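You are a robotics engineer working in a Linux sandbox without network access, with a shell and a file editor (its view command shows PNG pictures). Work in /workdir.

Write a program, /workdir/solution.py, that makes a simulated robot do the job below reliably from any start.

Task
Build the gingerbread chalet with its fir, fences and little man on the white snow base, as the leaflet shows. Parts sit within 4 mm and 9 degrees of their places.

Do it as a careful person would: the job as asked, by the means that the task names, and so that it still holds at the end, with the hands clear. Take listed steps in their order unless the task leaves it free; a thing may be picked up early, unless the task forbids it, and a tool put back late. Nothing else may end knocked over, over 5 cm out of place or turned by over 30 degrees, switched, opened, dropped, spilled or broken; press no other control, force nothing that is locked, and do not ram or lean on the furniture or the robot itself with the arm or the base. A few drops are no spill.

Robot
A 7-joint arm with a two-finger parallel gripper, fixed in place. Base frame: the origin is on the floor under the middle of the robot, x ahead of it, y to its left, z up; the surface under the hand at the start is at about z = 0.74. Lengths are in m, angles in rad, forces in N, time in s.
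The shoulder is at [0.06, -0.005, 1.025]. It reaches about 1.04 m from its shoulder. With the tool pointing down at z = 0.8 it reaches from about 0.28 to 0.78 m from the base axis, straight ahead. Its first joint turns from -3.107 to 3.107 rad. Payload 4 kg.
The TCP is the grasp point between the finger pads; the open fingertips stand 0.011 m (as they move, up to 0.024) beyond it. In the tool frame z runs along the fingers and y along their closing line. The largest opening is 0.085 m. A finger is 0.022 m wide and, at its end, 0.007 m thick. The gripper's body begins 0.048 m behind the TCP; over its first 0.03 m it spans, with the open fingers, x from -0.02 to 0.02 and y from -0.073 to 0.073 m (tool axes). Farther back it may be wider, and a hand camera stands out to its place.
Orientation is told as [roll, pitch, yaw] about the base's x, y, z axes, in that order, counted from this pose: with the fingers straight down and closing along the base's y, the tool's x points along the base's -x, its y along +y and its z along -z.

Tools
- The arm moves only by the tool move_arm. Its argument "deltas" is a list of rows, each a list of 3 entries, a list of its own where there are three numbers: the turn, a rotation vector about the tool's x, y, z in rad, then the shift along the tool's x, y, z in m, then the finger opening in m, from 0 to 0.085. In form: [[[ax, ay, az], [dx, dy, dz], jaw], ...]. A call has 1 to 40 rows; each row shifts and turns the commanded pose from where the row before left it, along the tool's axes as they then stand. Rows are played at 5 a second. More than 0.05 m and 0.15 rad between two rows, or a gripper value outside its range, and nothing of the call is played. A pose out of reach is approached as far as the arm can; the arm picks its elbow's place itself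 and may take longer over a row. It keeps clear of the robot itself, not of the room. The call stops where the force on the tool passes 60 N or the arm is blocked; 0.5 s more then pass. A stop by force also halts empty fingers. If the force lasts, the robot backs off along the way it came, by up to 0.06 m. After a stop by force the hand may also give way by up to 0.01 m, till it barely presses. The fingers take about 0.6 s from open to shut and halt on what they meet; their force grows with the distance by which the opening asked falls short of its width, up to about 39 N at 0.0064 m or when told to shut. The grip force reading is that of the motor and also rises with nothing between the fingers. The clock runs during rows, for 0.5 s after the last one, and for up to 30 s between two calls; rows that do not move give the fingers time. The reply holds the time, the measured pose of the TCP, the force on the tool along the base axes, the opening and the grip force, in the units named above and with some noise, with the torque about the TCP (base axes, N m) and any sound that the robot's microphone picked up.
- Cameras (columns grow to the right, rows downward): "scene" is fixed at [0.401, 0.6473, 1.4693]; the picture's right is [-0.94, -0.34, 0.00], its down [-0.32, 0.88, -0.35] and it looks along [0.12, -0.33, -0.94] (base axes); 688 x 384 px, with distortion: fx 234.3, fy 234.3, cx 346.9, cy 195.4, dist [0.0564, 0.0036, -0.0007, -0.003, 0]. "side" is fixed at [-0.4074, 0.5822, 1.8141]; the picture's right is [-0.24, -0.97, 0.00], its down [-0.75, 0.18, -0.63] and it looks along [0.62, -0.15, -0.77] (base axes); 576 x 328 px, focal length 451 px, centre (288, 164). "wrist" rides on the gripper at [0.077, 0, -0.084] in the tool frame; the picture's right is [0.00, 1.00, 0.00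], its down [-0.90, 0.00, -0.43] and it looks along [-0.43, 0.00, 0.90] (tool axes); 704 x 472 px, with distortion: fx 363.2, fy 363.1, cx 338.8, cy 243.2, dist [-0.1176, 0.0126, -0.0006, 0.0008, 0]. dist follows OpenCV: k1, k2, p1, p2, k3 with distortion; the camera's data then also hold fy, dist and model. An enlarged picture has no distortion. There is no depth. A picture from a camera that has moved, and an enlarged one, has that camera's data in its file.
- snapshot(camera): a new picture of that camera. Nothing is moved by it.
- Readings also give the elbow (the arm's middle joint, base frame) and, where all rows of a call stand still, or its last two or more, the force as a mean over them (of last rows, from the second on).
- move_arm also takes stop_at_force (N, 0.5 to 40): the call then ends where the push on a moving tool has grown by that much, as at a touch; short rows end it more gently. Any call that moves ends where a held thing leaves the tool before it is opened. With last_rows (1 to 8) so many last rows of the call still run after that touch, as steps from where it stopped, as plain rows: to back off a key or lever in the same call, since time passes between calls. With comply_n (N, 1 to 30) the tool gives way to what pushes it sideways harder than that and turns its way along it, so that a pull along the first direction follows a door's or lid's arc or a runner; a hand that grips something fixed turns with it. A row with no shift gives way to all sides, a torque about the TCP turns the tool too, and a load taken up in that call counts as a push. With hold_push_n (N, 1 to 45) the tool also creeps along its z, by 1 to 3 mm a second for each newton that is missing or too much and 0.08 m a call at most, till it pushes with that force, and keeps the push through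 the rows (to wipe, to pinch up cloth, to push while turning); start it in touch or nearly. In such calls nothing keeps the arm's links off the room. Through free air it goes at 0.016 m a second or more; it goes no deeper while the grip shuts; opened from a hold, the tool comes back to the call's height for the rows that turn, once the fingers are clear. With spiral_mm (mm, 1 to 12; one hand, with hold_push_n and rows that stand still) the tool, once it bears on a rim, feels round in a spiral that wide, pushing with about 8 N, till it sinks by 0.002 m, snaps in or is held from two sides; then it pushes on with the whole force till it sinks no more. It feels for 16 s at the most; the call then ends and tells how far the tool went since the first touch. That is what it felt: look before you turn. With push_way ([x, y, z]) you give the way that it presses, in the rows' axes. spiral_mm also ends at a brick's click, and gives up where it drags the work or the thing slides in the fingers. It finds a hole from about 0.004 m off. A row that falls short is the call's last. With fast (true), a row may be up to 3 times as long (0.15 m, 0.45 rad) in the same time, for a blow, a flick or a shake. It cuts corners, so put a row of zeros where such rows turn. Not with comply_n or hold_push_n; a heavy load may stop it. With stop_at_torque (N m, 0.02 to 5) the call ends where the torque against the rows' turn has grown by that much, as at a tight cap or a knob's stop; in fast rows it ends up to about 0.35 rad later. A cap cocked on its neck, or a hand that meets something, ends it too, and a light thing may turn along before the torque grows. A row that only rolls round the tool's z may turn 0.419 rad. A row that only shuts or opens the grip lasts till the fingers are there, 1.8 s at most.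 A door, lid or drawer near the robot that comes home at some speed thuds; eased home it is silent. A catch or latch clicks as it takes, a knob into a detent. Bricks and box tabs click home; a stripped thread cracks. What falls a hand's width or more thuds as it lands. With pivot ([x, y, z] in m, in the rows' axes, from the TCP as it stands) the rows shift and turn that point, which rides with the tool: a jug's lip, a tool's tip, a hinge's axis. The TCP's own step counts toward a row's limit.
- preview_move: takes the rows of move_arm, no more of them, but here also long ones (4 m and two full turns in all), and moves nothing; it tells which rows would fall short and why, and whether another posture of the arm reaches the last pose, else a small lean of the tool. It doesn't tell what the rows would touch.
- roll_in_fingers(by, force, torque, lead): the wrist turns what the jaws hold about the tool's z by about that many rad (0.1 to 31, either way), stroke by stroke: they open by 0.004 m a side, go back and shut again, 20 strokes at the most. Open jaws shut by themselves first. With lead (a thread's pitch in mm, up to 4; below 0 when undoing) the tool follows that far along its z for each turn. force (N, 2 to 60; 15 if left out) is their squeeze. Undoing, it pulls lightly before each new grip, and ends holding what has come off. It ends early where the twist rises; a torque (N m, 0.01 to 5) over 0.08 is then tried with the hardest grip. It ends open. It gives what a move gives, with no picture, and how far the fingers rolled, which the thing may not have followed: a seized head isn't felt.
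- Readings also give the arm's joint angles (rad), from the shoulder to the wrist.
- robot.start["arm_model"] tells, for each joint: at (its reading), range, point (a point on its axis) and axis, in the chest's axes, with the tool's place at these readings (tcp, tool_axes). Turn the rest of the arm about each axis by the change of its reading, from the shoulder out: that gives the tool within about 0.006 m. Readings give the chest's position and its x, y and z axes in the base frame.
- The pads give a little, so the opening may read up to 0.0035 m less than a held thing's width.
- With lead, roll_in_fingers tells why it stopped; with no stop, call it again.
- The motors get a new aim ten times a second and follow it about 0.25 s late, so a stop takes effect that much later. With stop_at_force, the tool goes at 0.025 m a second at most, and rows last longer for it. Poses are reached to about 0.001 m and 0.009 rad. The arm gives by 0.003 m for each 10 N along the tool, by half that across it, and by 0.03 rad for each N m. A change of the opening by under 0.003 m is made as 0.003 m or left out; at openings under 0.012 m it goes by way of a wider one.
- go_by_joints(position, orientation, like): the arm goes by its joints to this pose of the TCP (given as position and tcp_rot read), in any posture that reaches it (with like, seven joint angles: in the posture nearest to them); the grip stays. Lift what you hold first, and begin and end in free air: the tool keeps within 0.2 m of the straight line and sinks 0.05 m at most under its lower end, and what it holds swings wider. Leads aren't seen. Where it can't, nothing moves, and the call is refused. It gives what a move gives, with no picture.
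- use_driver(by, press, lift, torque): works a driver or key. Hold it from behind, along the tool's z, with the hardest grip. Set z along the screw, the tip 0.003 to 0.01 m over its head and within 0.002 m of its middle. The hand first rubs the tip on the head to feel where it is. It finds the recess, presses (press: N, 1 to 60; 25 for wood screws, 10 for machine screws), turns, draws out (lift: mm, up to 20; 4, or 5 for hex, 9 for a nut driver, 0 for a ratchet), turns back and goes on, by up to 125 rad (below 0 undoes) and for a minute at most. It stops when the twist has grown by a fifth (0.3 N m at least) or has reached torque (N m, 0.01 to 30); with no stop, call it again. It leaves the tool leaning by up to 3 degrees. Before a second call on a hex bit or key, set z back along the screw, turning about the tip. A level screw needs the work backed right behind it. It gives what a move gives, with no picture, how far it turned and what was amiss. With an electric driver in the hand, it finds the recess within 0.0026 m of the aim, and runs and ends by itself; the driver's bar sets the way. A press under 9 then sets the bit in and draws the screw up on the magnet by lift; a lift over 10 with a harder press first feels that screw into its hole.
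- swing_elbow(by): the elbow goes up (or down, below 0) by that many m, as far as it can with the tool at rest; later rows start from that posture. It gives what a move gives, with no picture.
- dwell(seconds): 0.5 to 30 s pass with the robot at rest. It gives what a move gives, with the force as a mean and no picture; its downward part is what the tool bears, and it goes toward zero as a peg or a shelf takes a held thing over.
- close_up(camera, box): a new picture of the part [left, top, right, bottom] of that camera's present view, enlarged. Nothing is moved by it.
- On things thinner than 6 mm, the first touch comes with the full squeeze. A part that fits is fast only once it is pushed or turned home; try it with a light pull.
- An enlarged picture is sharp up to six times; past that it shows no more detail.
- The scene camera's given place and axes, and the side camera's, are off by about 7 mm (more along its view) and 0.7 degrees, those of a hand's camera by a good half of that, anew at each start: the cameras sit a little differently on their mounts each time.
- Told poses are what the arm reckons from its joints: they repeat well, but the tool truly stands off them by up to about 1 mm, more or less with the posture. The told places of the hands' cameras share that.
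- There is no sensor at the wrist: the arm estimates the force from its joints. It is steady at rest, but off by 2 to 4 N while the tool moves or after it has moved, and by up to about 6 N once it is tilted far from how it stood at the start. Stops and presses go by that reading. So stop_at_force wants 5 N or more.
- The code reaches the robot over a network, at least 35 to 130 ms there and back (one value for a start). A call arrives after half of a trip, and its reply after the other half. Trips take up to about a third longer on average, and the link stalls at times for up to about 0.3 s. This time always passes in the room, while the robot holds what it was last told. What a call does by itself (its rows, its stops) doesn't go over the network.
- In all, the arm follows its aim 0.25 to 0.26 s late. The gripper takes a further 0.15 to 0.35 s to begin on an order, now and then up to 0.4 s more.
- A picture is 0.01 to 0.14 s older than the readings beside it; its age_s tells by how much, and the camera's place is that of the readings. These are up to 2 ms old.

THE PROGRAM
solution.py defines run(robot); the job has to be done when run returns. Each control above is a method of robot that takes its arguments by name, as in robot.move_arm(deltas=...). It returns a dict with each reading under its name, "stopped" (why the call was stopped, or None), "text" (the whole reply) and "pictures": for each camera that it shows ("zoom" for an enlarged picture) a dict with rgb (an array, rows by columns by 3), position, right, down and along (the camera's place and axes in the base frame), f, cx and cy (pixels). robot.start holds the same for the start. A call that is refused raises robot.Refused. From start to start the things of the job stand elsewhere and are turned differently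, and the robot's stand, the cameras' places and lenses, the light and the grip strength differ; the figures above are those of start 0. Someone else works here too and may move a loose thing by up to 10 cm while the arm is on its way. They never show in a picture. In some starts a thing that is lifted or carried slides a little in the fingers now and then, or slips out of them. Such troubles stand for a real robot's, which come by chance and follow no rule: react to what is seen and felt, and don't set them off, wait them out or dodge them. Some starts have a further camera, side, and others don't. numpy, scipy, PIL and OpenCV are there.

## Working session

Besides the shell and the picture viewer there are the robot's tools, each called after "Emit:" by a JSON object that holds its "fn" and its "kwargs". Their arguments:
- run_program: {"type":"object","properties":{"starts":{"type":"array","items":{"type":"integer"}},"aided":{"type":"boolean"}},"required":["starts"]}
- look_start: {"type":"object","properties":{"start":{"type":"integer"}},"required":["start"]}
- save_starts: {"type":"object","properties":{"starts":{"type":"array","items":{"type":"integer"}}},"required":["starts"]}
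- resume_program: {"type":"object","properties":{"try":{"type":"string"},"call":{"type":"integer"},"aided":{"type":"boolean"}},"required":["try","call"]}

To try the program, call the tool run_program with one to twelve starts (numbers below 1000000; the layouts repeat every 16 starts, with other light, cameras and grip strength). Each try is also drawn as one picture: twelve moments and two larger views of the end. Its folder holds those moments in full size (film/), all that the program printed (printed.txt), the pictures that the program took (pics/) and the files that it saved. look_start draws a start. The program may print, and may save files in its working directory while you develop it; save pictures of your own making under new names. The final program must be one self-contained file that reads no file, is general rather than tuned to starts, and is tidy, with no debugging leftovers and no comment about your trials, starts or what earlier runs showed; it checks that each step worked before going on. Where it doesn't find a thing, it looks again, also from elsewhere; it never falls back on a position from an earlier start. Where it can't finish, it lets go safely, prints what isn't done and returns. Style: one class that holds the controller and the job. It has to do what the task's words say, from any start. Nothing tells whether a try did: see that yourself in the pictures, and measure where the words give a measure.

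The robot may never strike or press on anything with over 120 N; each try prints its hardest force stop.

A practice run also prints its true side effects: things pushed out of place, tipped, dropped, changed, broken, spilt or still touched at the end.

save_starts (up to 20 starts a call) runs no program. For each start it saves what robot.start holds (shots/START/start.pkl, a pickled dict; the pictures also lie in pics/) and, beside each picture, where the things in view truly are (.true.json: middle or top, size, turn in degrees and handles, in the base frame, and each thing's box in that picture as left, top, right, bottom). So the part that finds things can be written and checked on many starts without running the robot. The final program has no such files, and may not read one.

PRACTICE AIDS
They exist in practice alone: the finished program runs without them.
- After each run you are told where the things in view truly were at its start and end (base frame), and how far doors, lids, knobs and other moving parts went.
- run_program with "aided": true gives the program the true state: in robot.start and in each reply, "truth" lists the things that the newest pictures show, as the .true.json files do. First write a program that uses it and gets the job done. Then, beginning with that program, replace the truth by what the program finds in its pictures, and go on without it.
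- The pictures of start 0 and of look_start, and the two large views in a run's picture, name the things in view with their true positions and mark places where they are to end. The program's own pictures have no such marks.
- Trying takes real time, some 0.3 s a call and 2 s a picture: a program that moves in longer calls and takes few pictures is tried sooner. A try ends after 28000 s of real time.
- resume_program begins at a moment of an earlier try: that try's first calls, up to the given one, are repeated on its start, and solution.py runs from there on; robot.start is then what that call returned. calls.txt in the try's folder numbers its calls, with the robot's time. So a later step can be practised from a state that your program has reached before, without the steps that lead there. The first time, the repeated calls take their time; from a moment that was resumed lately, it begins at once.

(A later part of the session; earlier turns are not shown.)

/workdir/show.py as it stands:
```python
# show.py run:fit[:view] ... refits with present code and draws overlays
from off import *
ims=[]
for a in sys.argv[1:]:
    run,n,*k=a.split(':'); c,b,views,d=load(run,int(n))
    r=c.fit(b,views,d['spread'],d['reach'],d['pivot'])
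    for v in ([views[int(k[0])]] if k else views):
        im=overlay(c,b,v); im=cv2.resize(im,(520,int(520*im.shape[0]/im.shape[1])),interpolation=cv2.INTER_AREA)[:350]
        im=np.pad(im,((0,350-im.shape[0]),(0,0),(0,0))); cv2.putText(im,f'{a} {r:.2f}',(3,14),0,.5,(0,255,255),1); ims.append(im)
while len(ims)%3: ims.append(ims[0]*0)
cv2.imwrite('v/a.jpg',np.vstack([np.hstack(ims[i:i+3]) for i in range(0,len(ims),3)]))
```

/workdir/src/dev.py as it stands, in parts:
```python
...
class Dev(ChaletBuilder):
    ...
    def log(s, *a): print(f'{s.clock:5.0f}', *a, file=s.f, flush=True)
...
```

Emit:
{"fn": "run_program", "kwargs": {"starts": [10,11,12,13,14,15]}}

```text
start 10: the program ran to its end; ended at 1172 s after 714 calls; force stops 0; side effects: none; picture: runs/029_start10/film.png
truly, at the start (base frame, m): snow base middle [0.412, 0.464, 0.765], turned 61.0 degrees; gingerbread gable middle [0.293, 0.6, 0.805], turned -44.0 degrees; gingerbread wall middle [0.216, 0.522, 0.781], turned -44.0 degrees; gingerbread roof middle [0.194, 0.67, 0.791], turned -44.0 degrees; white chocolate fence middle [0.594, 0.193, 0.772], turned -44.0 degrees; gingerbread gable middle [0.332, 0.64, 0.805], turned -44.0 degrees; gingerbread wall middle [0.255, 0.561, 0.781], turned -44.0 degrees; gingerbread roof middle [0.236, 0.713, 0.791], turned -44.0 degrees; white chocolate fence middle [0.633, 0.232, 0.772], turned -44.0 degrees; candy stick middle [0.145, 0.62, 0.766], turned -119.0 degrees; chocolate door middle [0.671, 0.272, 0.779], turned -44.0 degrees; fir half with a split top middle [0.568, 0.331, 0.79], turned -44.0 degrees; fir half with a split foot middle [0.607, 0.37, 0.799], turned -44.0 degrees; gingerbread man middle [0.508, 0.27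, 0.787], turned -44.0 degrees
truly, at the end (base frame, m): snow base middle [0.412, 0.464, 0.765], turned 61.0 degrees; gingerbread gable middle [0.336, 0.472, 0.819], turned -119.0 degrees; gingerbread wall middle [0.39, 0.488, 0.795], turned 151.0 degrees; gingerbread roof middle [0.386, 0.48, 0.847], turned 151.0 degrees; white chocolate fence middle [0.436, 0.362, 0.786], turned 61.0 degrees; gingerbread gable middle [0.407, 0.433, 0.819], turned -119.0 degrees; gingerbread wall middle [0.352, 0.417, 0.795], turned 151.0 degrees; gingerbread roof middle [0.357, 0.425, 0.847], turned -29.0 degrees; white chocolate fence middle [0.482, 0.446, 0.786], turned 61.0 degrees; candy stick middle [0.371, 0.453, 0.88], turned -119.0 degrees; chocolate door middle [0.418, 0.426, 0.793], turned 61.0 degrees; fir half with a split top middle [0.418, 0.55, 0.804], turned 61.0 degrees; fir half with a split foot middle [0.418, 0.55, 0.813], turned -29.0 degrees; gingerbread man middle [0.493, 0.509, 0.801], turned 61.0 degrees; chalet leaflet middle [0.679, 0.581, 0.873], turned -40.0 degrees; chalet board middle [0.408, 0.432, 0.752], turned -44.0 degrees

start 11: the program ran to its end; ended at 1111 s after 710 calls; force stops 0; side effects: none; picture: runs/029_start11/film.png
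truly, at the start (base frame, m): snow base middle [0.471, 0.306, 0.765], turned -44.0 degrees; gingerbread gable middle [0.347, 0.465, 0.805], turned -44.0 degrees; gingerbread wall middle [0.271, 0.386, 0.781], turned -44.0 degrees; gingerbread roof middle [0.246, 0.533, 0.791], turned -44.0 degrees; white chocolate fence middle [0.654, 0.063, 0.772], turned -44.0 degrees; gingerbread gable middle [0.385, 0.505, 0.805], turned -44.0 degrees; gingerbread wall middle [0.309, 0.425, 0.781], turned -44.0 degrees; gingerbread roof middle [0.287, 0.577, 0.791], turned -44.0 degrees; white chocolate fence middle [0.692, 0.102, 0.772], turned -44.0 degrees; candy stick middle [0.198, 0.483, 0.766], turned -114.0 degrees; chocolate door middle [0.73, 0.142, 0.779], turned -44.0 degrees; fir half with a split top middle [0.626, 0.2, 0.79], turned -44.0 degrees; fir half with a split foot middle [0.663, 0.24, 0.799], turned -44.0 degrees; gingerbread man middle [0.567, 0.138, 0.787], turned -44.0 degrees
truly, at the end (base frame, m): snow base middle [0.471, 0.306, 0.765], turned -44.0 degrees; gingerbread gable middle [0.497, 0.378, 0.819], turned 136.0 degrees; gingerbread wall middle [0.499, 0.321, 0.795], turned -134.0 degrees; gingerbread roof middle [0.447, 0.37, 0.847], turned -134.0 degrees; white chocolate fence middle [0.435, 0.243, 0.786], turned -43.0 degrees; gingerbread gable middle [0.442, 0.319, 0.819], turned 136.0 degrees; gingerbread wall middle [0.442, 0.376, 0.795], turned -133.0 degrees; gingerbread roof middle [0.496, 0.322, 0.85], turned 46.0 degrees; white chocolate fence middle [0.366, 0.309, 0.786], turned -43.0 degrees; candy stick middle [0.483, 0.335, 0.863], turned -44.0 degrees; chocolate door middle [0.433, 0.309, 0.793], turned -43.0 degrees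; fir half with a split top middle [0.551, 0.277, 0.804], turned -44.0 degrees; fir half with a split foot middle [0.552, 0.277, 0.813], turned 47.0 degrees; gingerbread man middle [0.493, 0.215, 0.801], turned -43.0 degrees; chalet board middle [0.464, 0.298, 0.752], turned -44.0 degrees
Not done: door
Not done: roof
Not done: candy

start 12: the program ran to its end; ended at 1163 s after 728 calls; force stops 0; side effects: none; picture: runs/029_start12/film.png
truly, at the start (base frame, m): snow base middle [0.535, 0.27, 0.765], turned 43.0 degrees; gingerbread gable middle [0.406, 0.483, 0.805], turned -46.0 degrees; gingerbread wall middle [0.327, 0.407, 0.781], turned -46.0 degrees; gingerbread roof middle [0.308, 0.556, 0.791], turned -46.0 degrees; white chocolate fence middle [0.695, 0.068, 0.772], turned -46.0 degrees; gingerbread gable middle [0.446, 0.522, 0.805], turned -46.0 degrees; gingerbread wall middle [0.366, 0.445, 0.781], turned -46.0 degrees; gingerbread roof middle [0.351, 0.598, 0.791], turned -46.0 degrees; white chocolate fence middle [0.735, 0.106, 0.772], turned -46.0 degrees; candy stick middle [0.258, 0.507, 0.766], turned -60.0 degrees; chocolate door middle [0.775, 0.144, 0.779], turned -46.0 degrees; fir half with a split top middle [0.673, 0.206, 0.79], turned -46.0 degrees; fir half with a split foot middle [0.713, 0.245, 0.799], turned -46.0 degrees; gingerbread man middle [0.612, 0.147, 0.787], turned -46.0 degrees; chalet board middle [0.516, 0.312, 0.752], turned -46.0 degrees
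truly, at the end (base frame, m): snow base middle [0.535, 0.27, 0.765], turned 43.0 degrees; gingerbread gable middle [0.465, 0.301, 0.819], turned -137.0 degrees; gingerbread wall middle [0.522, 0.299, 0.795], turned 133.0 degrees; gingerbread roof middle [0.515, 0.293, 0.847], turned 133.0 degrees; white chocolate fence middle [0.526, 0.166, 0.786], turned 43.0 degrees; gingerbread gable middle [0.519, 0.242, 0.819], turned -137.0 degrees; gingerbread wall middle [0.463, 0.245, 0.795], turned 133.0 degrees; gingerbread roof middle [0.469, 0.25, 0.847], turned -47.0 degrees; white chocolate fence middle [0.595, 0.231, 0.786], turned 43.0 degrees; candy stick middle [0.492, 0.271, 0.88], turned 2.0 degrees; chocolate door middle [0.529, 0.232, 0.793], turned 43.0 degrees; fir half with a split top middle [0.568, 0.349, 0.804], turned 43.0 degrees; fir half with a split foot middle [0.568, 0.35, 0.813], turned -47.0 degrees; gingerbread man middle [0.626, 0.287, 0.801], turned 43.0 degrees; chalet board middle [0.516, 0.312, 0.752], turned -46.0 degrees; chalet leaflet middle [0.76, 0.481, 0.873], turned -47.0 degrees

start 13: the program ran to its end; ended at 1160 s after 733 calls; force stops 0; side effects: chalet fir high broken; picture: runs/029_start13/film.png
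truly, at the start (base frame, m): snow base middle [0.497, 0.328, 0.765], turned -148.0 degrees; gingerbread gable middle [0.398, 0.498, 0.805], turned -45.0 degrees; gingerbread wall middle [0.32, 0.42, 0.781], turned -45.0 degrees; gingerbread roof middle [0.299, 0.569, 0.791], turned -45.0 degrees; white chocolate fence middle [0.695, 0.088, 0.772], turned -45.0 degrees; gingerbread gable middle [0.437, 0.537, 0.805], turned -45.0 degrees; gingerbread wall middle [0.359, 0.459, 0.781], turned -45.0 degrees; gingerbread roof middle [0.341, 0.611, 0.791], turned -45.0 degrees; white chocolate fence middle [0.734, 0.127, 0.772], turned -45.0 degrees; candy stick middle [0.249, 0.519, 0.766], turned -65.0 degrees; chocolate door middle [0.773, 0.166, 0.779], turned -45.0 degrees; fir half with a split top middle [0.67, 0.226, 0.79], turned -45.0 degrees; fir half with a split foot middle [0.709, 0.265, 0.799], turned -45.0 degrees; gingerbread man middle [0.61, 0.166, 0.787], turned -45.0 degrees; chalet board middle [0.511, 0.328, 0.752], turned -45.0 degrees
truly, at the end (base frame, m): snow base middle [0.497, 0.328, 0.765], turned -148.0 degrees; gingerbread gable middle [0.559, 0.284, 0.819], turned -148.0 degrees; gingerbread wall middle [0.505, 0.298, 0.795], turned -58.0 degrees; gingerbread roof middle [0.565, 0.335, 0.847], turned 122.0 degrees; white chocolate fence middle [0.527, 0.429, 0.786], turned -148.0 degrees; gingerbread gable middle [0.517, 0.353, 0.819], turned -148.0 degrees; gingerbread wall middle [0.573, 0.339, 0.795], turned -58.0 degrees; gingerbread roof middle [0.511, 0.302, 0.847], turned -58.0 degrees; white chocolate fence middle [0.445, 0.379, 0.786], turned -148.0 degrees; candy stick middle [0.538, 0.318, 0.88], turned 32.0 degrees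; chocolate door middle [0.51, 0.365, 0.793], turned -148.0 degrees; fir half with a split top middle [0.449, 0.258, 0.804], turned 32.0 degrees; fir half with a split foot middle [11.186, 22.131, -59.954], turned 122.0 degrees; gingerbread man middle [0.404, 0.33, 0.801], turned -148.0 degrees; chalet board middle [0.511, 0.328, 0.752], turned -45.0 degrees; chalet leaflet middle [0.725, 0.564, 0.873], turned -35.0 degrees
Not done: door
Not done: upper_fir

start 14: the program ran to its end; ended at 986 s after 654 calls; force stops 0; side effects: none; picture: runs/029_start14/film.png
truly, at the start (base frame, m): snow base middle [0.496, -0.139, 0.765], turned -89.0 degrees; gingerbread gable middle [0.521, 0.062, 0.805], turned -89.0 degrees; gingerbread wall middle [0.411, 0.059, 0.781], turned -89.0 degrees; gingerbread roof middle [0.498, 0.182, 0.791], turned -89.0 degrees; white chocolate fence middle [0.453, -0.44, 0.772], turned -89.0 degrees; gingerbread gable middle [0.576, 0.063, 0.805], turned -89.0 degrees; gingerbread wall middle [0.466, 0.061, 0.781], turned -89.0 degrees; gingerbread roof middle [0.558, 0.183, 0.791], turned -89.0 degrees; white chocolate fence middle [0.508, -0.438, 0.772], turned -89.0 degrees; candy stick middle [0.428, 0.18, 0.766], turned -159.0 degrees; chocolate door middle [0.563, -0.437, 0.779], turned -89.0 degrees; fir half with a split top middle [0.53, -0.323, 0.79], turned -89.0 degrees; fir half with a split foot middle [0.585, -0.321, 0.799], turned -89.0 degrees; gingerbread man middle [0.446, -0.325, 0.787], turned -89.0 degrees; chalet board middle [0.486, -0.139, 0.752], turned -89.0 degrees; chalet leaflet middle [0.792, -0.014, 0.873], turned -93.0 degrees
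truly, at the end (base frame, m): snow base middle [0.496, -0.139, 0.765], turned -89.0 degrees; gingerbread gable middle [0.566, -0.106, 0.819], turned 91.0 degrees; gingerbread wall middle [0.527, -0.147, 0.795], turned -179.0 degrees; gingerbread roof middle [0.524, -0.076, 0.847], turned -179.0 degrees; white chocolate fence middle [0.424, -0.063, 0.786], turned -89.0 degrees; gingerbread gable middle [0.485, -0.108, 0.819], turned 91.0 degrees; gingerbread wall middle [0.525, -0.067, 0.795], turned -179.0 degrees; gingerbread roof middle [0.527, -0.139, 0.847], turned 1.0 degrees; white chocolate fence middle [0.427, -0.158, 0.786], turned -89.0 degrees; candy stick middle [0.526, -0.107, 0.88], turned -89.0 degrees; chocolate door middle [0.471, -0.109, 0.793], turned -89.0 degrees; fir half with a split top middle [0.532, -0.216, 0.804], turned -89.0 degrees; fir half with a split foot middle [0.532, -0.216, 0.813], turned 1.0 degrees; gingerbread man middle [0.448, -0.218, 0.801], turned -89.0 degrees; chalet board middle [0.486, -0.139, 0.752], turned -89.0 degrees

start 15: the program ran to its end; ended at 1101 s after 635 calls; force stops 0; side effects: none; picture: runs/029_start15/film.png
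truly, at the start (base frame, m): snow base middle [0.442, 0.484, 0.765], turned -45.0 degrees; gingerbread gable middle [0.322, 0.647, 0.805], turned -45.0 degrees; gingerbread wall middle [0.244, 0.569, 0.781], turned -45.0 degrees; gingerbread roof middle [0.223, 0.718, 0.791], turned -45.0 degrees; white chocolate fence middle [0.619, 0.237, 0.772], turned -45.0 degrees; gingerbread gable middle [0.361, 0.686, 0.805], turned -45.0 degrees; gingerbread wall middle [0.283, 0.608, 0.781], turned -45.0 degrees; gingerbread roof middle [0.265, 0.76, 0.791], turned -45.0 degrees; white chocolate fence middle [0.658, 0.276, 0.772], turned -45.0 degrees; candy stick middle [0.173, 0.668, 0.766], turned -116.0 degrees; chocolate door middle [0.697, 0.315, 0.779], turned -45.0 degrees; fir half with a split top middle [0.594, 0.375, 0.79], turned -45.0 degrees; fir half with a split foot middle [0.633, 0.414, 0.799], turned -45.0 degrees; gingerbread man middle [0.534, 0.315, 0.787], turned -45.0 degrees; chalet board middle [0.435, 0.477, 0.752], turned -45.0 degrees
truly, at the end (base frame, m): snow base middle [0.442, 0.484, 0.765], turned -45.0 degrees; gingerbread gable middle [0.413, 0.499, 0.819], turned -45.0 degrees; gingerbread wall middle [0.47, 0.498, 0.795], turned -135.0 degrees; gingerbread roof middle [0.419, 0.549, 0.847], turned -135.0 degrees; white chocolate fence middle [0.337, 0.49, 0.786], turned -45.0 degrees; gingerbread gable middle [0.47, 0.555, 0.819], turned -45.0 degrees; gingerbread wall middle [0.414, 0.556, 0.795], turned -135.0 degrees; gingerbread roof middle [0.464, 0.505, 0.847], turned 45.0 degrees; white chocolate fence middle [0.406, 0.422, 0.786], turned -45.0 degrees; candy stick middle [0.441, 0.526, 0.88], turned -45.0 degrees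; chocolate door middle [0.387, 0.472, 0.782], turned -44.0 degrees; fir half with a split top middle [0.522, 0.454, 0.804], turned -46.0 degrees; fir half with a split foot middle [0.522, 0.454, 0.813], turned 45.0 degrees; gingerbread man middle [0.462, 0.394, 0.801], turned -45.0 degrees; chalet board middle [0.435, 0.477, 0.752], turned -45.0 degrees; chalet leaflet middle [0.699, 0.639, 0.873], turned -45.0 degrees
Not done: door
```

```bash
cd /workdir; grep -E "PICK|PUT|FIND|BRING|THREAD|went_in|TEXT|grasp|watch| mv " runs/029_start11/log.txt | awk '/PICK c[0-9]+ door/{f=1} /lower_fir/{f=0} f' | cut -c1-150 | head -110
```

```text
  341 PICK c221 door [0 54 14] [0.00 -0.94 -0.34] [0.00 -0.34 0.94] cost 0.84 True real 397
  376  grasp True 28.1/2.0 28.1/2.1 28.1/2.2 28.1/2.0 28.1/2.5 28.1/2.4 28.1/2.4 28.1/2.6
  378 PICK -> True
  378 PUT c241 door True
  389  watch [0.00 0.00 -0.00][0 -0 0] F [-1.1 -0.3 1.1] 28.1/2.1
  390  watch [-0.20 0.12 -0.13][2 -0 -2] F [-0.3 0.8 0.7] 28.1/2.2
  390  THREAD c248 12.0
  399  watch [0.13 0.67 -0.75][12 -0 1] F [0.0 1.6 0.7] 28.1/2.4
  399  went_in True [0.15 9.45 -1.04][14 -4 1]
  399  THREAD -> True
  400  watch [-0.46 0.00 0.00][0 1 -3] F [-0.7 0.5 3.0] 28.1/3.2
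  400  went_in True [-0.40 2.01 -0.47][-2 -3 -1]
  400 PUT -> True
  439 FIND c271 door False 0.00 [0.00 0.00 0.00][0 0 0]
  447 FIND c276 door False 0.00 [0.00 0.00 0.00][0 0 0]
  447 BRING c276 door False
  447 PICK c276 roof [0 65 0] [0.00 -1.00 0.00] [-1.00 0.00 0.00] cost 0.01 True real 516
  488  grasp True 7.9/1.3 7.9/0.8 7.9/0.7 7.7/3.1 7.7/3.4 7.7/3.5 7.7/3.3
  489 PICK -> True
  489 PUT c297 roof True
  499  watch [0.31 0.01 -0.28][-2 4 -10] F [2.0 0.2 0.3] 7.7/2.6
  501  watch [0.60 0.01 -0.02][-0 1 8] F [2.9 1.6 -0.1] 7.7/3.3
  501  THREAD c304 11.5
  504  watch [0.05 0.00 -0.02][1 -0 0] F [2.5 0.6 1.9] 7.7/2.8
  504  went_in True [-0.01 8.28 -1.29][-2 3 2]
  504  THREAD -> True
  506  watch [-0.15 -0.00 0.21][3 1 -4] F [2.9 -0.3 0.6] 7.7/2.9
  506  went_in True [-0.55 0.52 -0.70][1 -3 1]
  506 PUT -> True
  519 FIND c316 roof True 0.33 [-1.01 -0.45 -1.01][5 3 -2]
  519 BRING c316 roof True
  519 PICK c316 roof [-8 63 0] [0.50 -0.87 0.00] [-0.87 -0.50 0.00] cost 4.36 False real 621
  553  grasp True 7.9/0.4 7.7/3.7 7.7/3.6 7.7/3.3 7.7/3.7
  555 PICK -> True
  555 PUT c333 roof False
  568  watch [3.07 0.45 0.40][-5 1 7] F [3.6 0.4 1.9] 7.7/3.4
  570  watch [-0.05 -0.00 -0.01][0 -0 -1] F [1.8 1.1 -0.4] 7.7/3.7
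  570  THREAD c340 8.0
  580  watch [0.79 0.11 -0.07][5 3 4] F [2.6 0.0 -0.5] 7.9/3.3
  580  went_in True [0.32 3.85 0.05][9 -1 6]
  580  THREAD -> True
  581  watch [0.00 0.00 0.00][-1 -0 -0] F [2.4 0.1 0.0] 7.7/3.2
  581  went_in True [0.68 0.28 0.54][-2 -0 0]
  581 PUT -> True
  600 FIND c356 roof True 0.18 [1.01 -0.26 -0.41][8 -1 8]
  600 PICK c356 roof [-7 39 12] [0.64 0.00 -0.77] [0.77 -0.00 0.64] cost 1.48 True real 726
  629 TEXT stopped in row 1: the held thing left the tool; the commanded pose is now the measured one | None []
  629  mv c368 False [277.4 569.5 817.3] err  F [1.0 -0.5 1.4] gap 79.2 0.0 {}
  634 TEXT stopped in row 1: the held thing left the tool; the commanded pose is now the measured one | None []
  634  mv c372 False [277.8 569.9 817.3] err  F [0.0 -0.6 -0.3] gap 77.3 1.3 {}
  640  grasp True 77.3/1.7 76.8/1.3 77.3/1.3 73.7/16.6 75.1/6.2 75.1/6.1 75.1/5.8 75.1/6.2
  642 PICK -> True
  642 PUT c379 roof True
  661 TEXT stopped in row 6: the held thing left the tool; the commanded pose is now the measured one | None []
  661  mv c384 False [508.8 300.7 911.2] err [-0.2 0.3 32.1][0 -1 3] F [1.7 0.0 2.4] gap 72.5 0.0 {'stop_at_force': 25}
  661 PUT -> False
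  683 FIND c398 roof False 0.00 [0.00 0.00 0.00][0 0 0]
  683 BRING c398 roof False
  683 PICK c398 candy [0 23 0] [0.00 -1.00 0.00] [0.00 0.00 -1.00] cost 0.11 True real 806
  706  grasp True 12.7/1.2 12.7/2.0 12.7/2.3 12.7/2.3 12.7/2.6
  707 PICK -> True
  707 PUT c412 candy True
  715  watch [0.11 -0.06 0.09][-2 1 1] F [2.0 0.7 1.4] 12.7/2.1
  717  watch [-0.02 0.02 0.01][-0 -0 -0] F [2.1 1.4 1.4] 12.7/2.4
  719  watch [0.03 1.14 -0.04][-7 1 0] F [1.6 2.0 -0.7] 12.7/2.3
  719  went_in False [-0.61 4.78 -0.35][-5 1 2]
  720 PUT -> False
  720 PUT c422 candy True
  721  watch [0.01 0.22 0.02][-2 -0 0] F [1.5 1.2 0.2] 12.7/2.3
  723  watch [-0.02 -0.01 -0.13][4 -0 -0] F [3.1 0.7 0.7] 12.7/2.8
  724  watch [0.00 0.79 0.14][-11 0 -0] F [3.1 2.5 0.7] 12.7/2.3
  724  went_in True [-0.56 4.78 0.16][-7 -0 0]
  724 PUT -> True
  729 FIND c432 candy False 0.00 [0.00 0.00 0.00][0 0 0]
  738 FIND c437 candy False 0.00 [0.00 0.00 0.00][0 0 0]
  738 BRING c437 candy False
```

```bash
cd /workdir; for r in 11 13 15; do echo start $r; awk '/PICK c[0-9]+ door/{f=1} /BRING c[0-9]+ door/{f=0} f' runs/029_start$r/log.txt | grep -vE "settle|base" | cut -c1-120 | tail -32; done
```

```text
start 11
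  389 fit76 L[41] door* 0.00/0 [0.00 0.00 0.00][0 0 0]
  389 fit77 L[41] door* 0.00/0 [0.00 0.00 0.00][0 0 0]
  389  watch [0.00 0.00 -0.00][0 -0 0] F [-1.1 -0.3 1.1] 28.1/2.1
  390 fit79 L[42] door* 0.53/20 [-0.20 0.00 -0.00][0 0 -2]
  390 fit80 L[42] door* 0.93/20 [-0.00 0.12 -0.13][2 0 -0]
  390  watch [-0.20 0.12 -0.13][2 -0 -2] F [-0.3 0.8 0.7] 28.1/2.2
  390  THREAD c248 12.0
  399 fit82 L[43] door* 0.39/28 [0.13 -0.00 -0.00][-0 -0 1]
  399 fit83 L[43] door* 1.00/26 [0.00 0.67 -0.75][12 0 0]
  399  watch [0.13 0.67 -0.75][12 -0 1] F [0.0 1.6 0.7] 28.1/2.4
  399  went_in True [0.15 9.45 -1.04][14 -4 1]
  399  THREAD -> True
  400 fit84 L[44] door* 0.42/14 [-0.46 0.00 0.00][0 1 -3]
  400 fit85 L[44] door* 0.43/14 [-0.00 0.00 0.00][-0 0 -0]
  400 fit86 L[44] door* 0.43/14 [-0.00 0.00 0.00][0 0 -0]
  400  watch [-0.46 0.00 0.00][0 1 -3] F [-0.7 0.5 3.0] 28.1/3.2
  400  went_in True [-0.40 2.01 -0.47][-2 -3 -1]
  400 PUT -> True
  420 fit87 L[45] door 0.51/52 [0.00 0.00 -0.13][8 -10 0]
  420   filled 0.95
  432 fit88 L[45, 46] door 0.34/108 [-0.48 0.00 -0.11][8 -9 -2]
  432   filled 0.81
  432 fit89 L[45, 46] door 0.37/121 [-5.06 0.06 -0.00][6 -3 -0]
  432   filled 0.82
  439 fit90 L[45, 46, 47] door 0.35/164 [1.22 -0.54 -0.39][14 -17 1]
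  439   filled 0.75
  439 fit91 L[45, 46, 47] door 0.46/156 [0.30 -3.34 -0.58][4 -56 42]
  439   filled 0.76
  439 FIND c271 door False 0.00 [0.00 0.00 0.00][0 0 0]
  447 fit92 L[48] door 0.01/68 [-0.10 0.00 0.16][-0 -0 -0]
  447   filled 0.21
  447 FIND c276 door False 0.00 [0.00 0.00 0.00][0 0 0]
start 13
  453 fit68 L[39] door* 0.00/0 [0.00 0.00 0.00][0 0 0]
  453 fit69 L[39] door* 0.00/0 [0.00 0.00 0.00][0 0 0]
  453  watch [-0.00 0.00 0.00][-0 0 -0] F [1.4 -1.2 0.5] 27.9/3.7
  454 fit71 L[40] door* 0.53/20 [-0.06 0.00 -0.00][0 -0 -0]
  454 fit72 L[40] door* 1.00/20 [-0.00 0.26 -0.27][5 0 -0]
  454  watch [-0.06 0.26 -0.27][5 -0 -0] F [0.9 -0.3 1.2] 27.9/3.2
  454  THREAD c318 12.0
  463 fit74 L[41] door* 0.38/28 [0.37 0.00 0.00][-0 -0 2]
  463 fit75 L[41] door* 1.00/26 [0.00 1.34 -1.36][23 -0 0]
  463  watch [0.36 1.34 -1.36][23 -0 2] F [0.0 0.6 -0.4] 27.9/3.4
  463  went_in True [-0.01 9.65 -1.24][20 3 5]
  463  THREAD -> True
  465 fit76 L[42] door* 0.42/14 [-0.02 -0.00 -0.00][-0 0 -0]
  465 fit77 L[42] door* 0.43/14 [-0.00 -0.00 -0.00][0 0 -0]
  465 fit78 L[42] door* 0.43/14 [-0.00 -0.00 -0.00][0 0 -0]
  465  watch [-0.02 -0.00 -0.00][-0 0 -0] F [0.0 -1.5 0.4] 27.9/3.4
  465  went_in True [-0.50 1.18 0.17][1 2 3]
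  465 PUT -> True
  476 fit79 L[43] door 0.26/54 [0.61 -0.38 -0.93][-2 -4 -2]
  476   filled 0.97
  483 fit80 L[43, 44] door 0.37/110 [0.61 -0.74 0.10][1 -4 4]
  483   filled 0.96
  483 fit81 L[43, 44] door 0.52/103 [-2.45 -0.73 -3.05][60 -13 -76]
  483   filled 0.98
  488 fit82 L[43, 44, 45] door 0.29/166 [-0.45 -0.31 0.18][2 -3 -10]
  488   filled 0.96
  488 fit83 L[43, 44, 45] door 0.53/174 [2.13 -0.37 -6.23][127 -39 38]
  488   filled 0.95
  488 FIND c341 door False 0.00 [0.00 0.00 0.00][0 0 0]
  499 fit84 L[46] door 0.01/68 [0.04 0.00 -0.10][0 -0 0]
  499   filled 0.01
  499 FIND c346 door False 0.00 [0.00 0.00 0.00][0 0 0]
start 15
  394 fit69 L[39] door* 0.00/0 [0.00 0.00 0.00][0 0 0]
  394 fit70 L[39] door* 0.00/0 [0.00 0.00 0.00][0 0 0]
  394  watch [-0.00 -0.00 0.00][-0 -0 0] F [-0.5 0.4 2.3] 28.2/2.7
  396 fit72 L[40] door* 0.33/22 [0.01 0.00 -0.00][0 -0 0]
  396 fit73 L[40] door* 0.86/20 [0.00 0.41 -0.43][7 -0 0]
  396  watch [0.02 0.41 -0.43][7 -0 0] F [0.2 0.9 0.8] 28.2/2.0
  396  THREAD c243 12.0
  404 fit75 L[41] door* 0.65/28 [0.51 0.00 0.00][-0 -1 3]
  404 fit76 L[41] door* 1.00/26 [0.00 0.71 -0.74][13 0 0]
  404  watch [0.51 0.71 -0.74][13 -1 3] F [-2.0 1.3 1.3] 28.2/2.5
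  404  went_in True [-0.07 10.61 -0.17][15 -2 0]
  404  THREAD -> True
  406 fit77 L[42] door* 0.55/14 [0.00 0.00 -0.00][-0 0 0]
  406 fit78 L[42] door* 0.57/14 [0.00 0.00 -0.00][0 0 0]
  406 fit79 L[42] door* 0.57/14 [0.00 0.00 -0.00][0 0 0]
  406  watch [0.00 0.00 -0.00][-0 0 0] F [0.1 0.5 3.4] 28.2/2.2
  406  went_in True [0.19 1.06 0.51][4 -4 2]
  406 PUT -> True
  422 fit80 L[43] door 0.26/52 [0.00 0.00 1.05][8 -1 0]
  422   filled 0.69
  434 fit81 L[43, 44] door 0.23/108 [0.28 0.00 1.10][7 -0 0]
  434   filled 0.75
  434 fit82 L[43, 44] door 0.04/108 [-2.29 -0.18 -1.46][8 7 -14]
  434   filled 0.65
  440 fit83 L[43, 44, 45] door 0.22/164 [0.35 -0.50 0.93][9 -8 6]
  440   filled 0.73
  440 fit84 L[43, 44, 45] door 0.04/108 [-0.64 0.05 -3.65][-27 36 17]
  440   filled 0.63
  440 FIND c265 door False 0.00 [0.00 0.00 0.00][0 0 0]
  450 fit85 L[46] door 0.18/87 [0.00 0.00 0.44][-17 5 -0]
  450   filled 0.20
  450 FIND c270 door False 0.00 [0.00 0.00 0.00][0 0 0]
```

```bash
cd /workdir; export OMP_NUM_THREADS=1; python3 show.py 029_start11:90 029_start13:82 029_start15:83; cp v/a.jpg v/b.jpg; python3 show.py 029_start15:69 029_start15:73 029_start15:76 029_start15:78 029_start13:75 029_start13:77
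```

```text
(no output)
```

View /workdir/v/b.jpg

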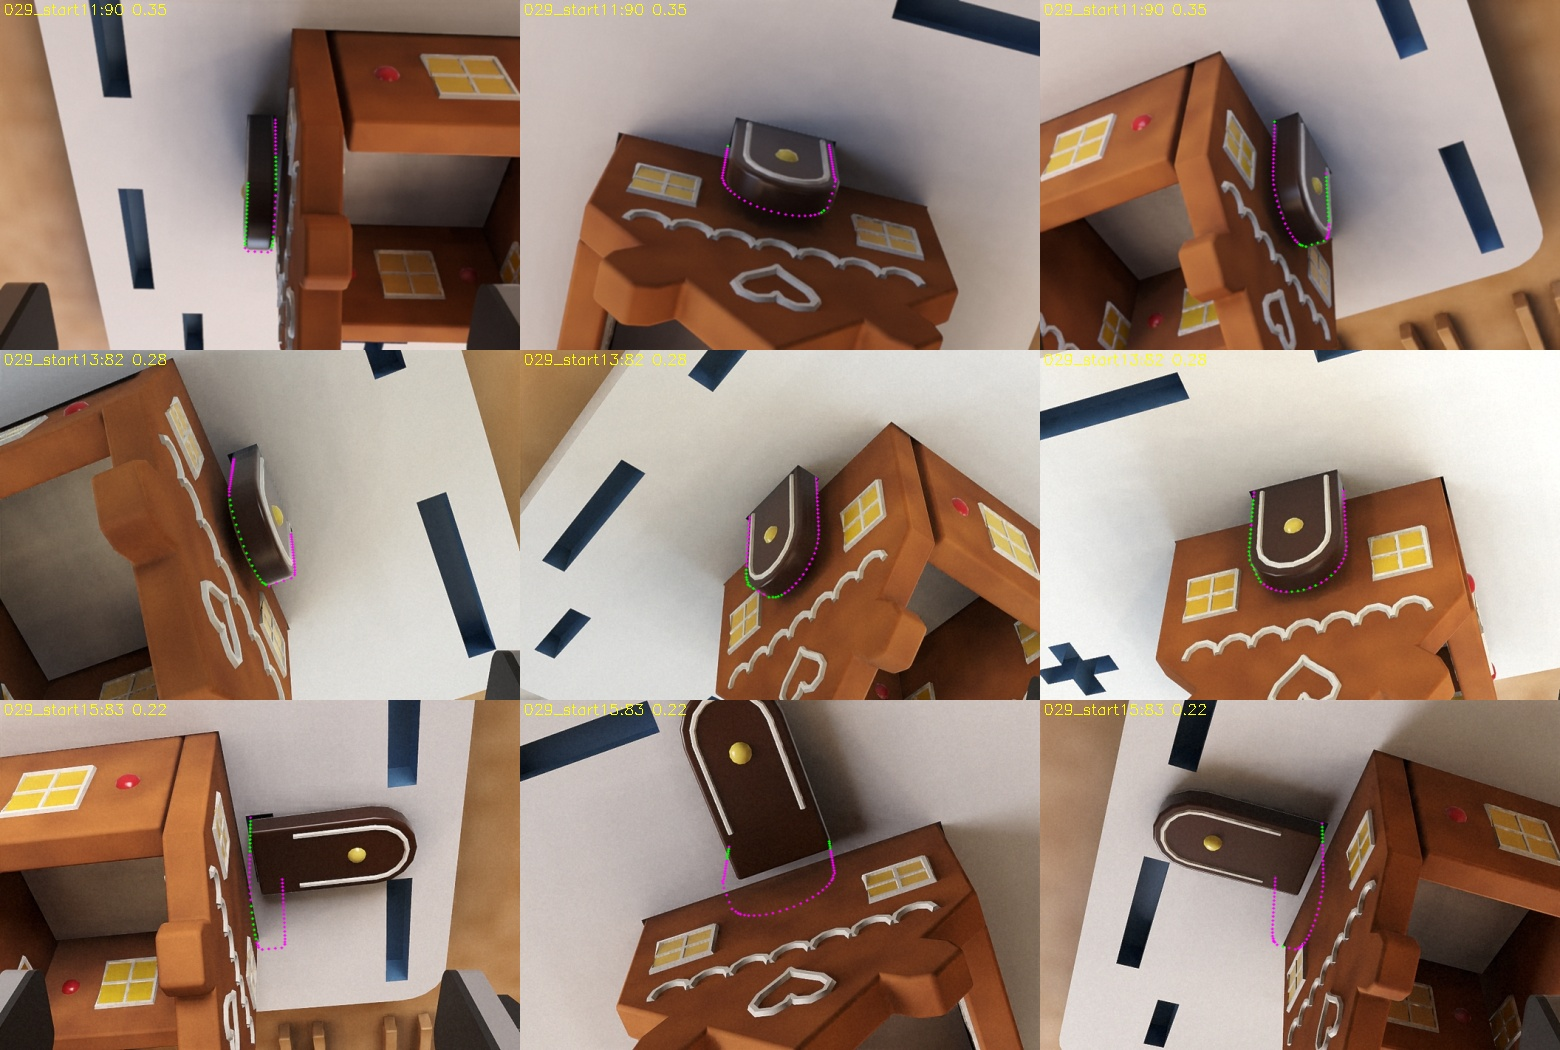

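View /workdir/v/a.jpg

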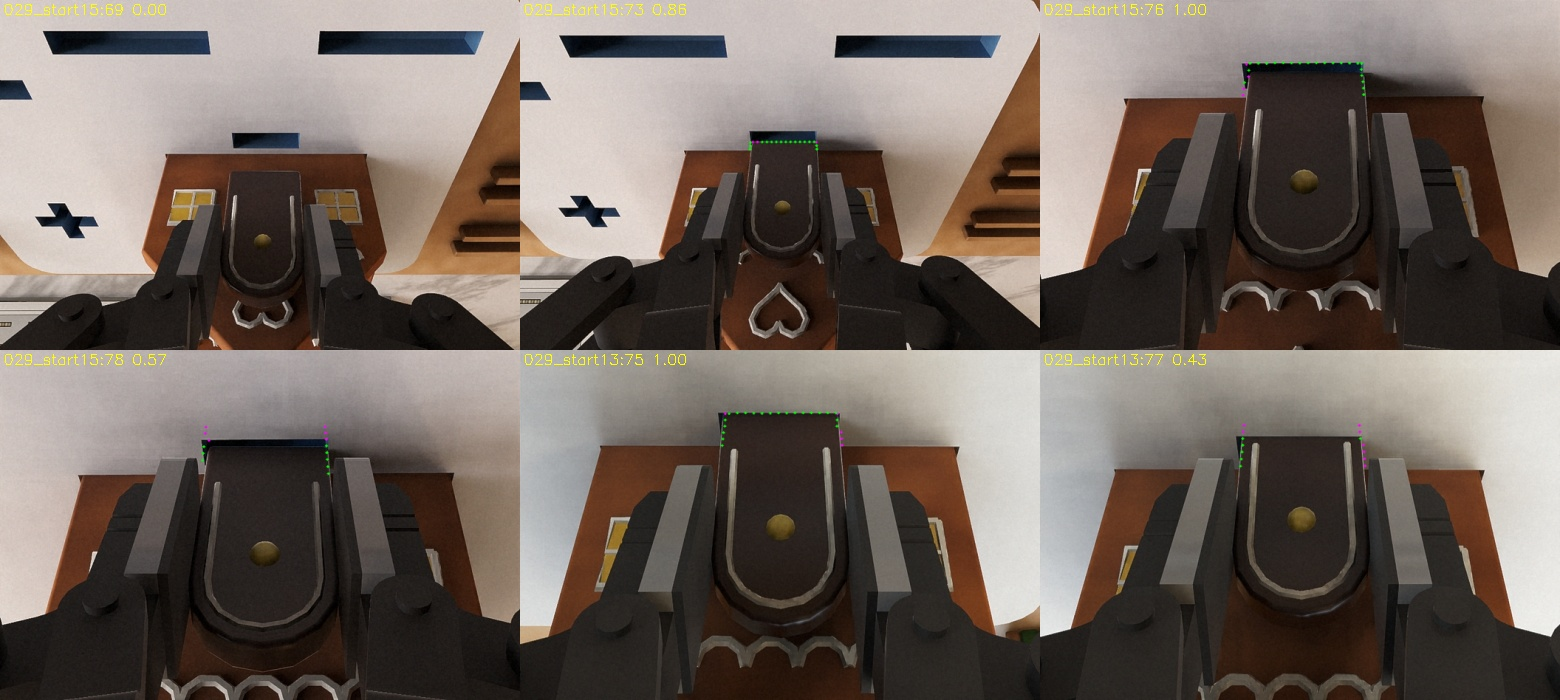

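```bash
cd /workdir; awk '/PICK c[0-9]+ upper_fir/{f=1} /BRING c[0-9]+ upper_fir/{f=0} f' runs/029_start13/log.txt | grep -vE "base|fit" | cut -c1-170 | head -50; cat runs/029_start13/printed.txt | cut -c1-300 | head
```

```text
  821 PICK c530 upper_fir [0 106 0] [0.00 -1.00 0.00] [1.00 0.00 -0.00] cost 0.18 True real 1014
  828   filled 1.00
  832  settle 0 [-0.1 -0.2 -0.7] [0 2 -1] F [-0.6 -0.4 0.8]
  836  grasp True 7.9/3.7 7.9/3.4 7.9/3.9 7.9/3.9
  837 PICK -> True
  837 PUT c542 upper_fir True
  848  watch [1.61 -0.17 -0.34][1 0 14] F [1.3 -0.6 1.2] 7.9/3.9
  850  watch [0.01 -0.03 0.02][-0 -0 0] F [-0.4 -0.4 0.9] 7.9/3.2
  850  THREAD c549 76
  854  settle 2 [0.3 0.1 -0.3] [-2 -3 3] F [0.2 -1.2 0.7]
  858  watch [4.64 -0.63 -0.36][3 1 41] F [-1.8 -0.7 2.8] 7.9/4.2
  858  went_in False [4.37 73.16 3.40][-1 2 42]
  860  watch [3.06 2.94 0.22][-2 -1 33] F [-0.9 -1.5 -0.4] 7.9/2.7
  863  settle 1 [-0.4 0.4 0.1] [2 4 -1] F [2.0 0.0 -0.3]
  868  watch [3.28 2.30 -0.02][-0 -0 37] F [-0.3 -1.1 2.3] 7.9/3.7
  868  went_in False [3.01 76.71 3.03][-5 3 38]
  869  watch [-0.25 0.01 0.12][-1 -0 -2] F [0.9 -0.3 -1.1] 7.9/3.3
  874  settle 3 [0.4 -0.2 0.2] [-2 4 -0] F [0.2 -1.5 -0.1]
  878  watch [-1.38 0.27 0.06][-1 -0 -13] F [-0.3 0.0 3.2] 7.9/2.9
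  878  went_in True [-0.21 74.55 3.84][-2 3 -14]
  878  THREAD -> True
  878  THREAD c568 32
  883 TEXT None | None ['heard: crash']
  886  settle 4 [-0.4 -0.4 -0.2] [1 6 -4] F [-0.4 0.0 0.1]
  889  watch [0.97 -0.18 0.62][-4 -1 9] F [0.3 0.1 -0.6] 9.7/18.6
  889  went_in True [1.29 28.15 0.06][-6 2 14]
  889  THREAD -> True
  889  THREAD c575 12.0
  891  settle 0 [0.2 0.1 -0.4] [-4 4 -3] F [0.4 -1.0 1.5]
  894  watch [-0.65 0.14 0.48][-3 -1 -6] F [0.1 -0.1 0.0] 9.7/18.7
  894  went_in True [-0.80 8.38 -0.25][-5 0 -4]
  894  THREAD -> True
  896  mv c579 False [449.2 258.2 874.6] err [0.7 0.1 6.0][-7 3 0] F [0.4 -1.2 2.8] gap 9.7 19.1 {'stop_at_force': 10}
  896  went_in False [0.01 6.48 1.31][-7 0 3]
  900 PUT -> False
  900 PUT c580 upper_fir True
  907  watch [-0.42 0.22 -0.01][0 0 -4] F [-0.4 -0.5 0.9] 9.7/18.4
  909  watch [-0.32 0.05 -0.03][0 0 -3] F [-0.6 0.0 -0.6] 9.7/18.5
  909  THREAD c588 76
  914  settle 4 [-0.0 0.3 0.1] [-1 -2 4] F [0.9 0.2 0.5]
  919  watch [-0.33 0.21 -0.06][0 0 -3] F [0.3 -0.5 -0.5] 9.7/18.8
  919  went_in True [0.01 73.25 2.84][1 2 -2]
  919  THREAD -> True
  919  THREAD c595 32
  926  settle 4 [0.4 -0.8 0.7] [-3 4 -2] F [-0.7 -1.1 -0.3]
  930  watch [-0.28 0.02 0.24][-2 -1 -3] F [0.7 -1.2 -0.5] 9.7/18.7
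  930  went_in True [-0.85 29.67 -0.01][-1 -0 -3]
  930  THREAD -> True
  930  THREAD c602 12.0
  935  settle 4 [-0.0 0.2 -0.5] [-1 5 -1] F [-0.1 0.1 0.0]
Not done: door
Not done: upper_fir
```

```bash
cd /workdir; export OMP_NUM_THREADS=1; awk '/PICK c[0-9]+ upper_fir/{f=1} /BRING c[0-9]+ upper_fir/{f=0} f' runs/029_start13/log.txt | grep -E "fit.*fir" | cut -c1-110 | head -24; sed -n '568,576p' runs/029_start13/calls.txt | cut -c1-250
```

```text
  828 fit145 L[79] upper_fir 0.81/87 [1.02 -0.01 -0.33][-2 -0 -0]
  848 fit146 L[80] upper_fir* 1.00/50 [-0.00 0.00 -0.34][1 0 -0]
  848 fit147 L[80] upper_fir* 0.53/51 [1.61 -0.17 0.00][-0 -0 14]
  848 fit148 L[80] upper_fir* 0.52/53 [3.09 0.13 0.00][-0 -0 28]
  850 fit150 L[81] upper_fir* 0.75/48 [0.00 -0.00 0.02][-0 -0 0]
  850 fit151 L[81] upper_fir* 0.60/48 [0.01 -0.03 -0.00][0 -0 0]
  858 fit153 L[82] upper_fir* 0.76/52 [-0.00 0.00 -0.35][3 1 -0]
  858 fit154 L[82] upper_fir* 0.62/55 [4.64 -0.63 0.00][-0 -0 41]
  860 fit155 L[83] upper_fir* 0.88/60 [0.00 -0.00 0.22][-2 -1 -0]
  860 fit156 L[83] upper_fir* 0.47/58 [1.68 0.04 0.00][-0 -0 15]
  860 fit157 L[83] upper_fir* 0.89/56 [3.06 2.94 0.00][-0 -0 33]
  868 fit159 L[84] upper_fir* 1.00/54 [0.00 -0.00 -0.02][-0 -0 0]
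  868 fit160 L[84] upper_fir* 0.21/54 [0.21 -0.05 0.00][-0 -0 2]
  868 fit161 L[84] upper_fir* 0.70/52 [3.28 2.30 0.00][-0 -0 37]
  869 fit162 L[85] upper_fir* 1.00/49 [0.00 -0.00 0.12][-1 -0 -0]
  869 fit163 L[85] upper_fir* 0.57/49 [-0.26 0.01 0.00][-0 -0 -2]
  878 fit165 L[86] upper_fir* 0.94/53 [0.00 -0.00 0.06][-1 -0 0]
  878 fit166 L[86] upper_fir* 0.54/55 [-1.38 0.27 0.00][-0 -0 -13]
  889 fit167 L[87] upper_fir* 0.18/38 [0.00 -0.00 0.62][-4 -1 -0]
  889 fit168 L[87] upper_fir* 0.12/40 [0.97 -0.18 0.00][-0 -0 9]
  889 fit169 L[87] upper_fir* 0.20/40 [1.05 -0.38 0.00][-0 -0 9]
  894 fit170 L[88] upper_fir* 0.16/38 [-0.00 0.00 0.48][-3 -1 -0]
  894 fit171 L[88] upper_fir* 0.10/36 [-0.65 0.14 0.00][-0 -0 -6]
  907 fit172 L[89] upper_fir* 0.00/58 [0.00 -0.00 -0.01][0 0 -0]
568 878.6 s close_up
569 882.7 s move_arm
570 883.5 s move_arm
571 884.2 s move_arm
572 885.0 s move_arm
573 885.8 s move_arm
574 889.4 s move_arm
575 889.5 s close_up
576 891.4 s move_arm
```

```bash
cd /workdir; export OMP_NUM_THREADS=1; python3 show.py 029_start13:147 029_start13:151 029_start13:154 029_start13:157 029_start13:161 029_start13:163 029_start13:166 029_start13:168 029_start13:145
```

```text
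(no output)
```

View /workdir/v/a.jpg

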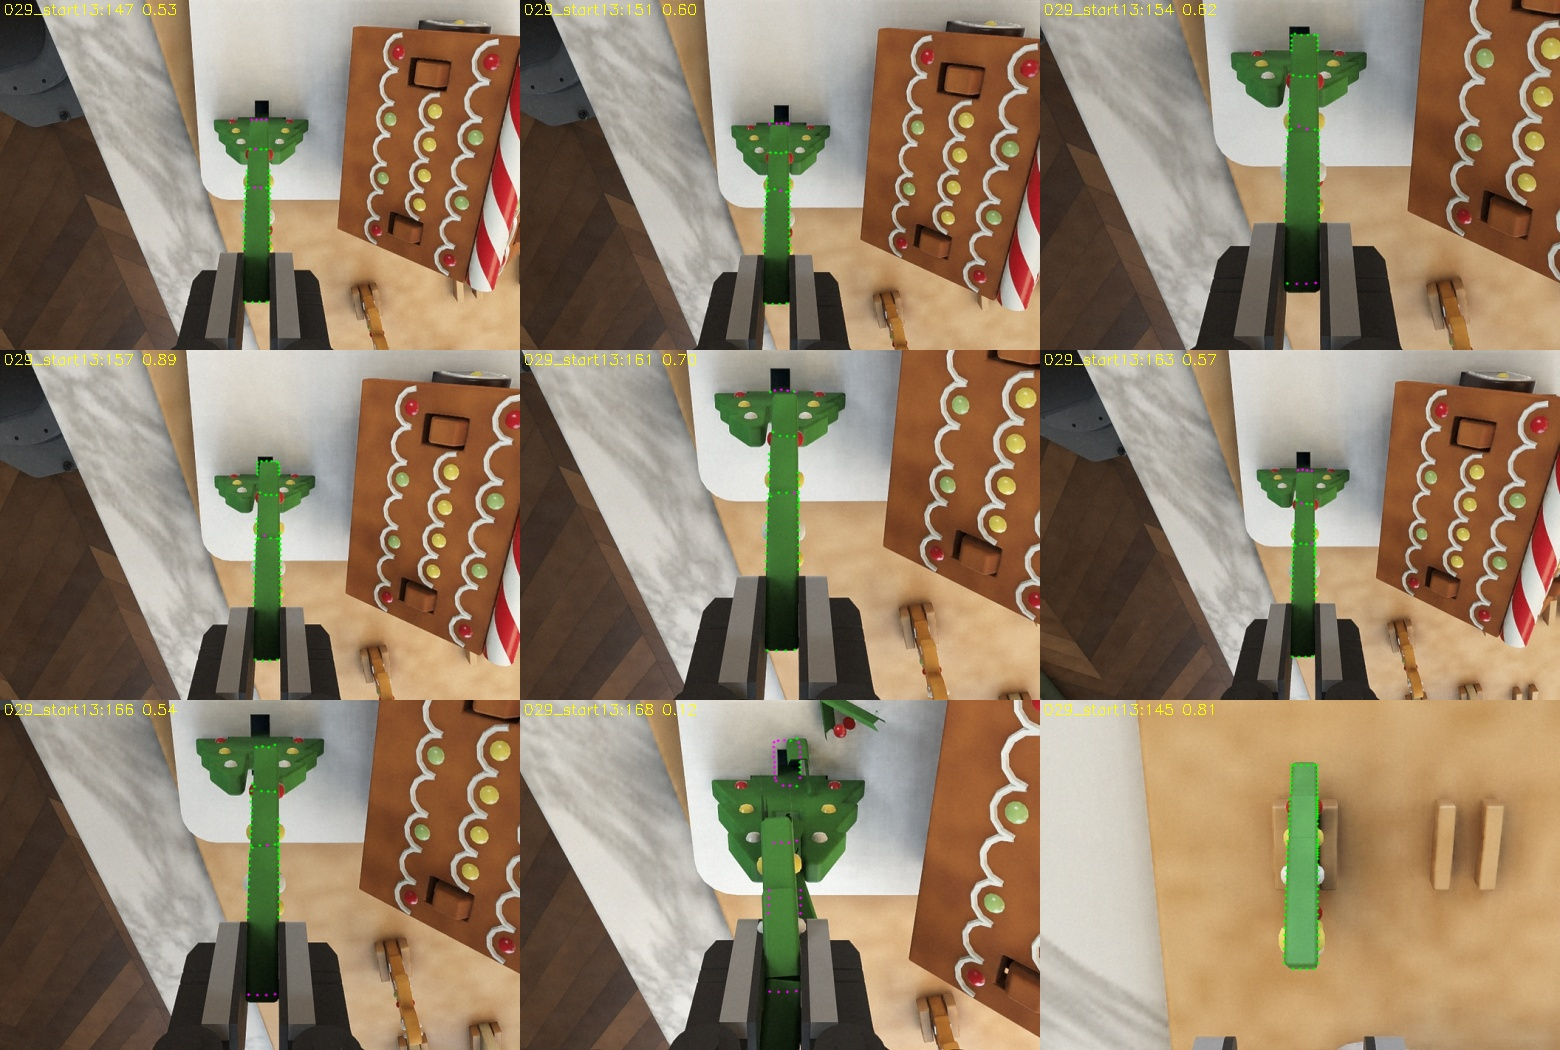

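```bash
cd /workdir; python3 - <<'E'
import re,glob,numpy as np
for f in sorted(glob.glob('runs/02[789]_*/log.txt')):
    out=[]; kind=None; first=False
    for l in open(f):
        m=re.search(r'PUT c\d+ (\w+) (\w+)',l)
        if m: kind=m[1]+('' if m[2]=='True' else '(stand)'); first=True
        m=re.search(r' watch \[(.*?)\]\[(.*?)\]',l)
        if m:
            v=np.array(m[1].split(),float); r=np.array(m[2].split(),float)
            if first and (np.linalg.norm(v)>1.3): out.append(f'{kind} first {v.round(1)}{r.astype(int)}')
            first=False
        if 'went_in False' in l: out.append(f'{kind} X')
        if 'left the tool' in l and 'row 1:' not in l: out.append(f'{kind} LEFT')
    print(f[5:-8],'; '.join(out))
E
```

```text
027_start3 
028_start4 gable first [ 2.   0.8 -0.2][-1 -3 20]; gable first [1.1 0.9 0.1][ 0  0 11]; wall first [ 1.3 -0.4  0.1][ 1 -1 20]; man first [ 1.1 -0.9  0.1][-2  0 15]
028_start5 wall first [ 1.2 -0.8  0.1][ 2 -1 22]; upper_fir first [1.2 0.6 0.1][ 0  0 12]
028_start6 roof first [ 1.  -0.3 -1. ][-2  7  4]; upper_fir first [ 1.7 -0.1 -0.2][ 1  0 16]
028_start7 gable X; roof(stand) first [2.2 0.4 0.2][-1  2  4]; upper_fir X
028_start8 wall first [ 1.2 -0.8  0.1][-1 -1 22]; upper_fir X
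028_start9 wall X
029_start10 roof first [-0.6 -0.3 -2.1][ 3 20 -3]
029_start11 wall X; roof(stand) first [3.1 0.4 0.4][-5  1  7]; roof LEFT; candy X; upper_fir X
029_start12 gable first [ 1.5  0.4 -0.5][ 4 -3 16]; gable first [1.2 0.6 0.3][-1  2 12]; roof(stand) first [ 2.2 -0.6 -0.1][0 1 2]; lower_fir first [ 3.7 -1.7  0. ][-2  0 35]; upper_fir first [ 3.3 -1.6 -0.1][ 1  0 27]
029_start13 gable first [ 1.3  0.5 -0.2][ 4 -2 12]; upper_fir first [ 1.6 -0.2 -0.3][ 1  0 14]; upper_fir X; upper_fir X; upper_fir X; upper_fir X
029_start14 roof(stand) first [ 3.4  0.5 -0.1][-4  1 20]; roof X; roof X; roof X; roof X; lower_fir first [ 2.3 -0.6 -0.1][ 1 -1 13]; upper_fir first [ 3.8 -2.  -0.3][ 2  0 30]; upper_fir X
029_start15 gable first [ 1.5 -0.6  0.6][-8  0 17]
```

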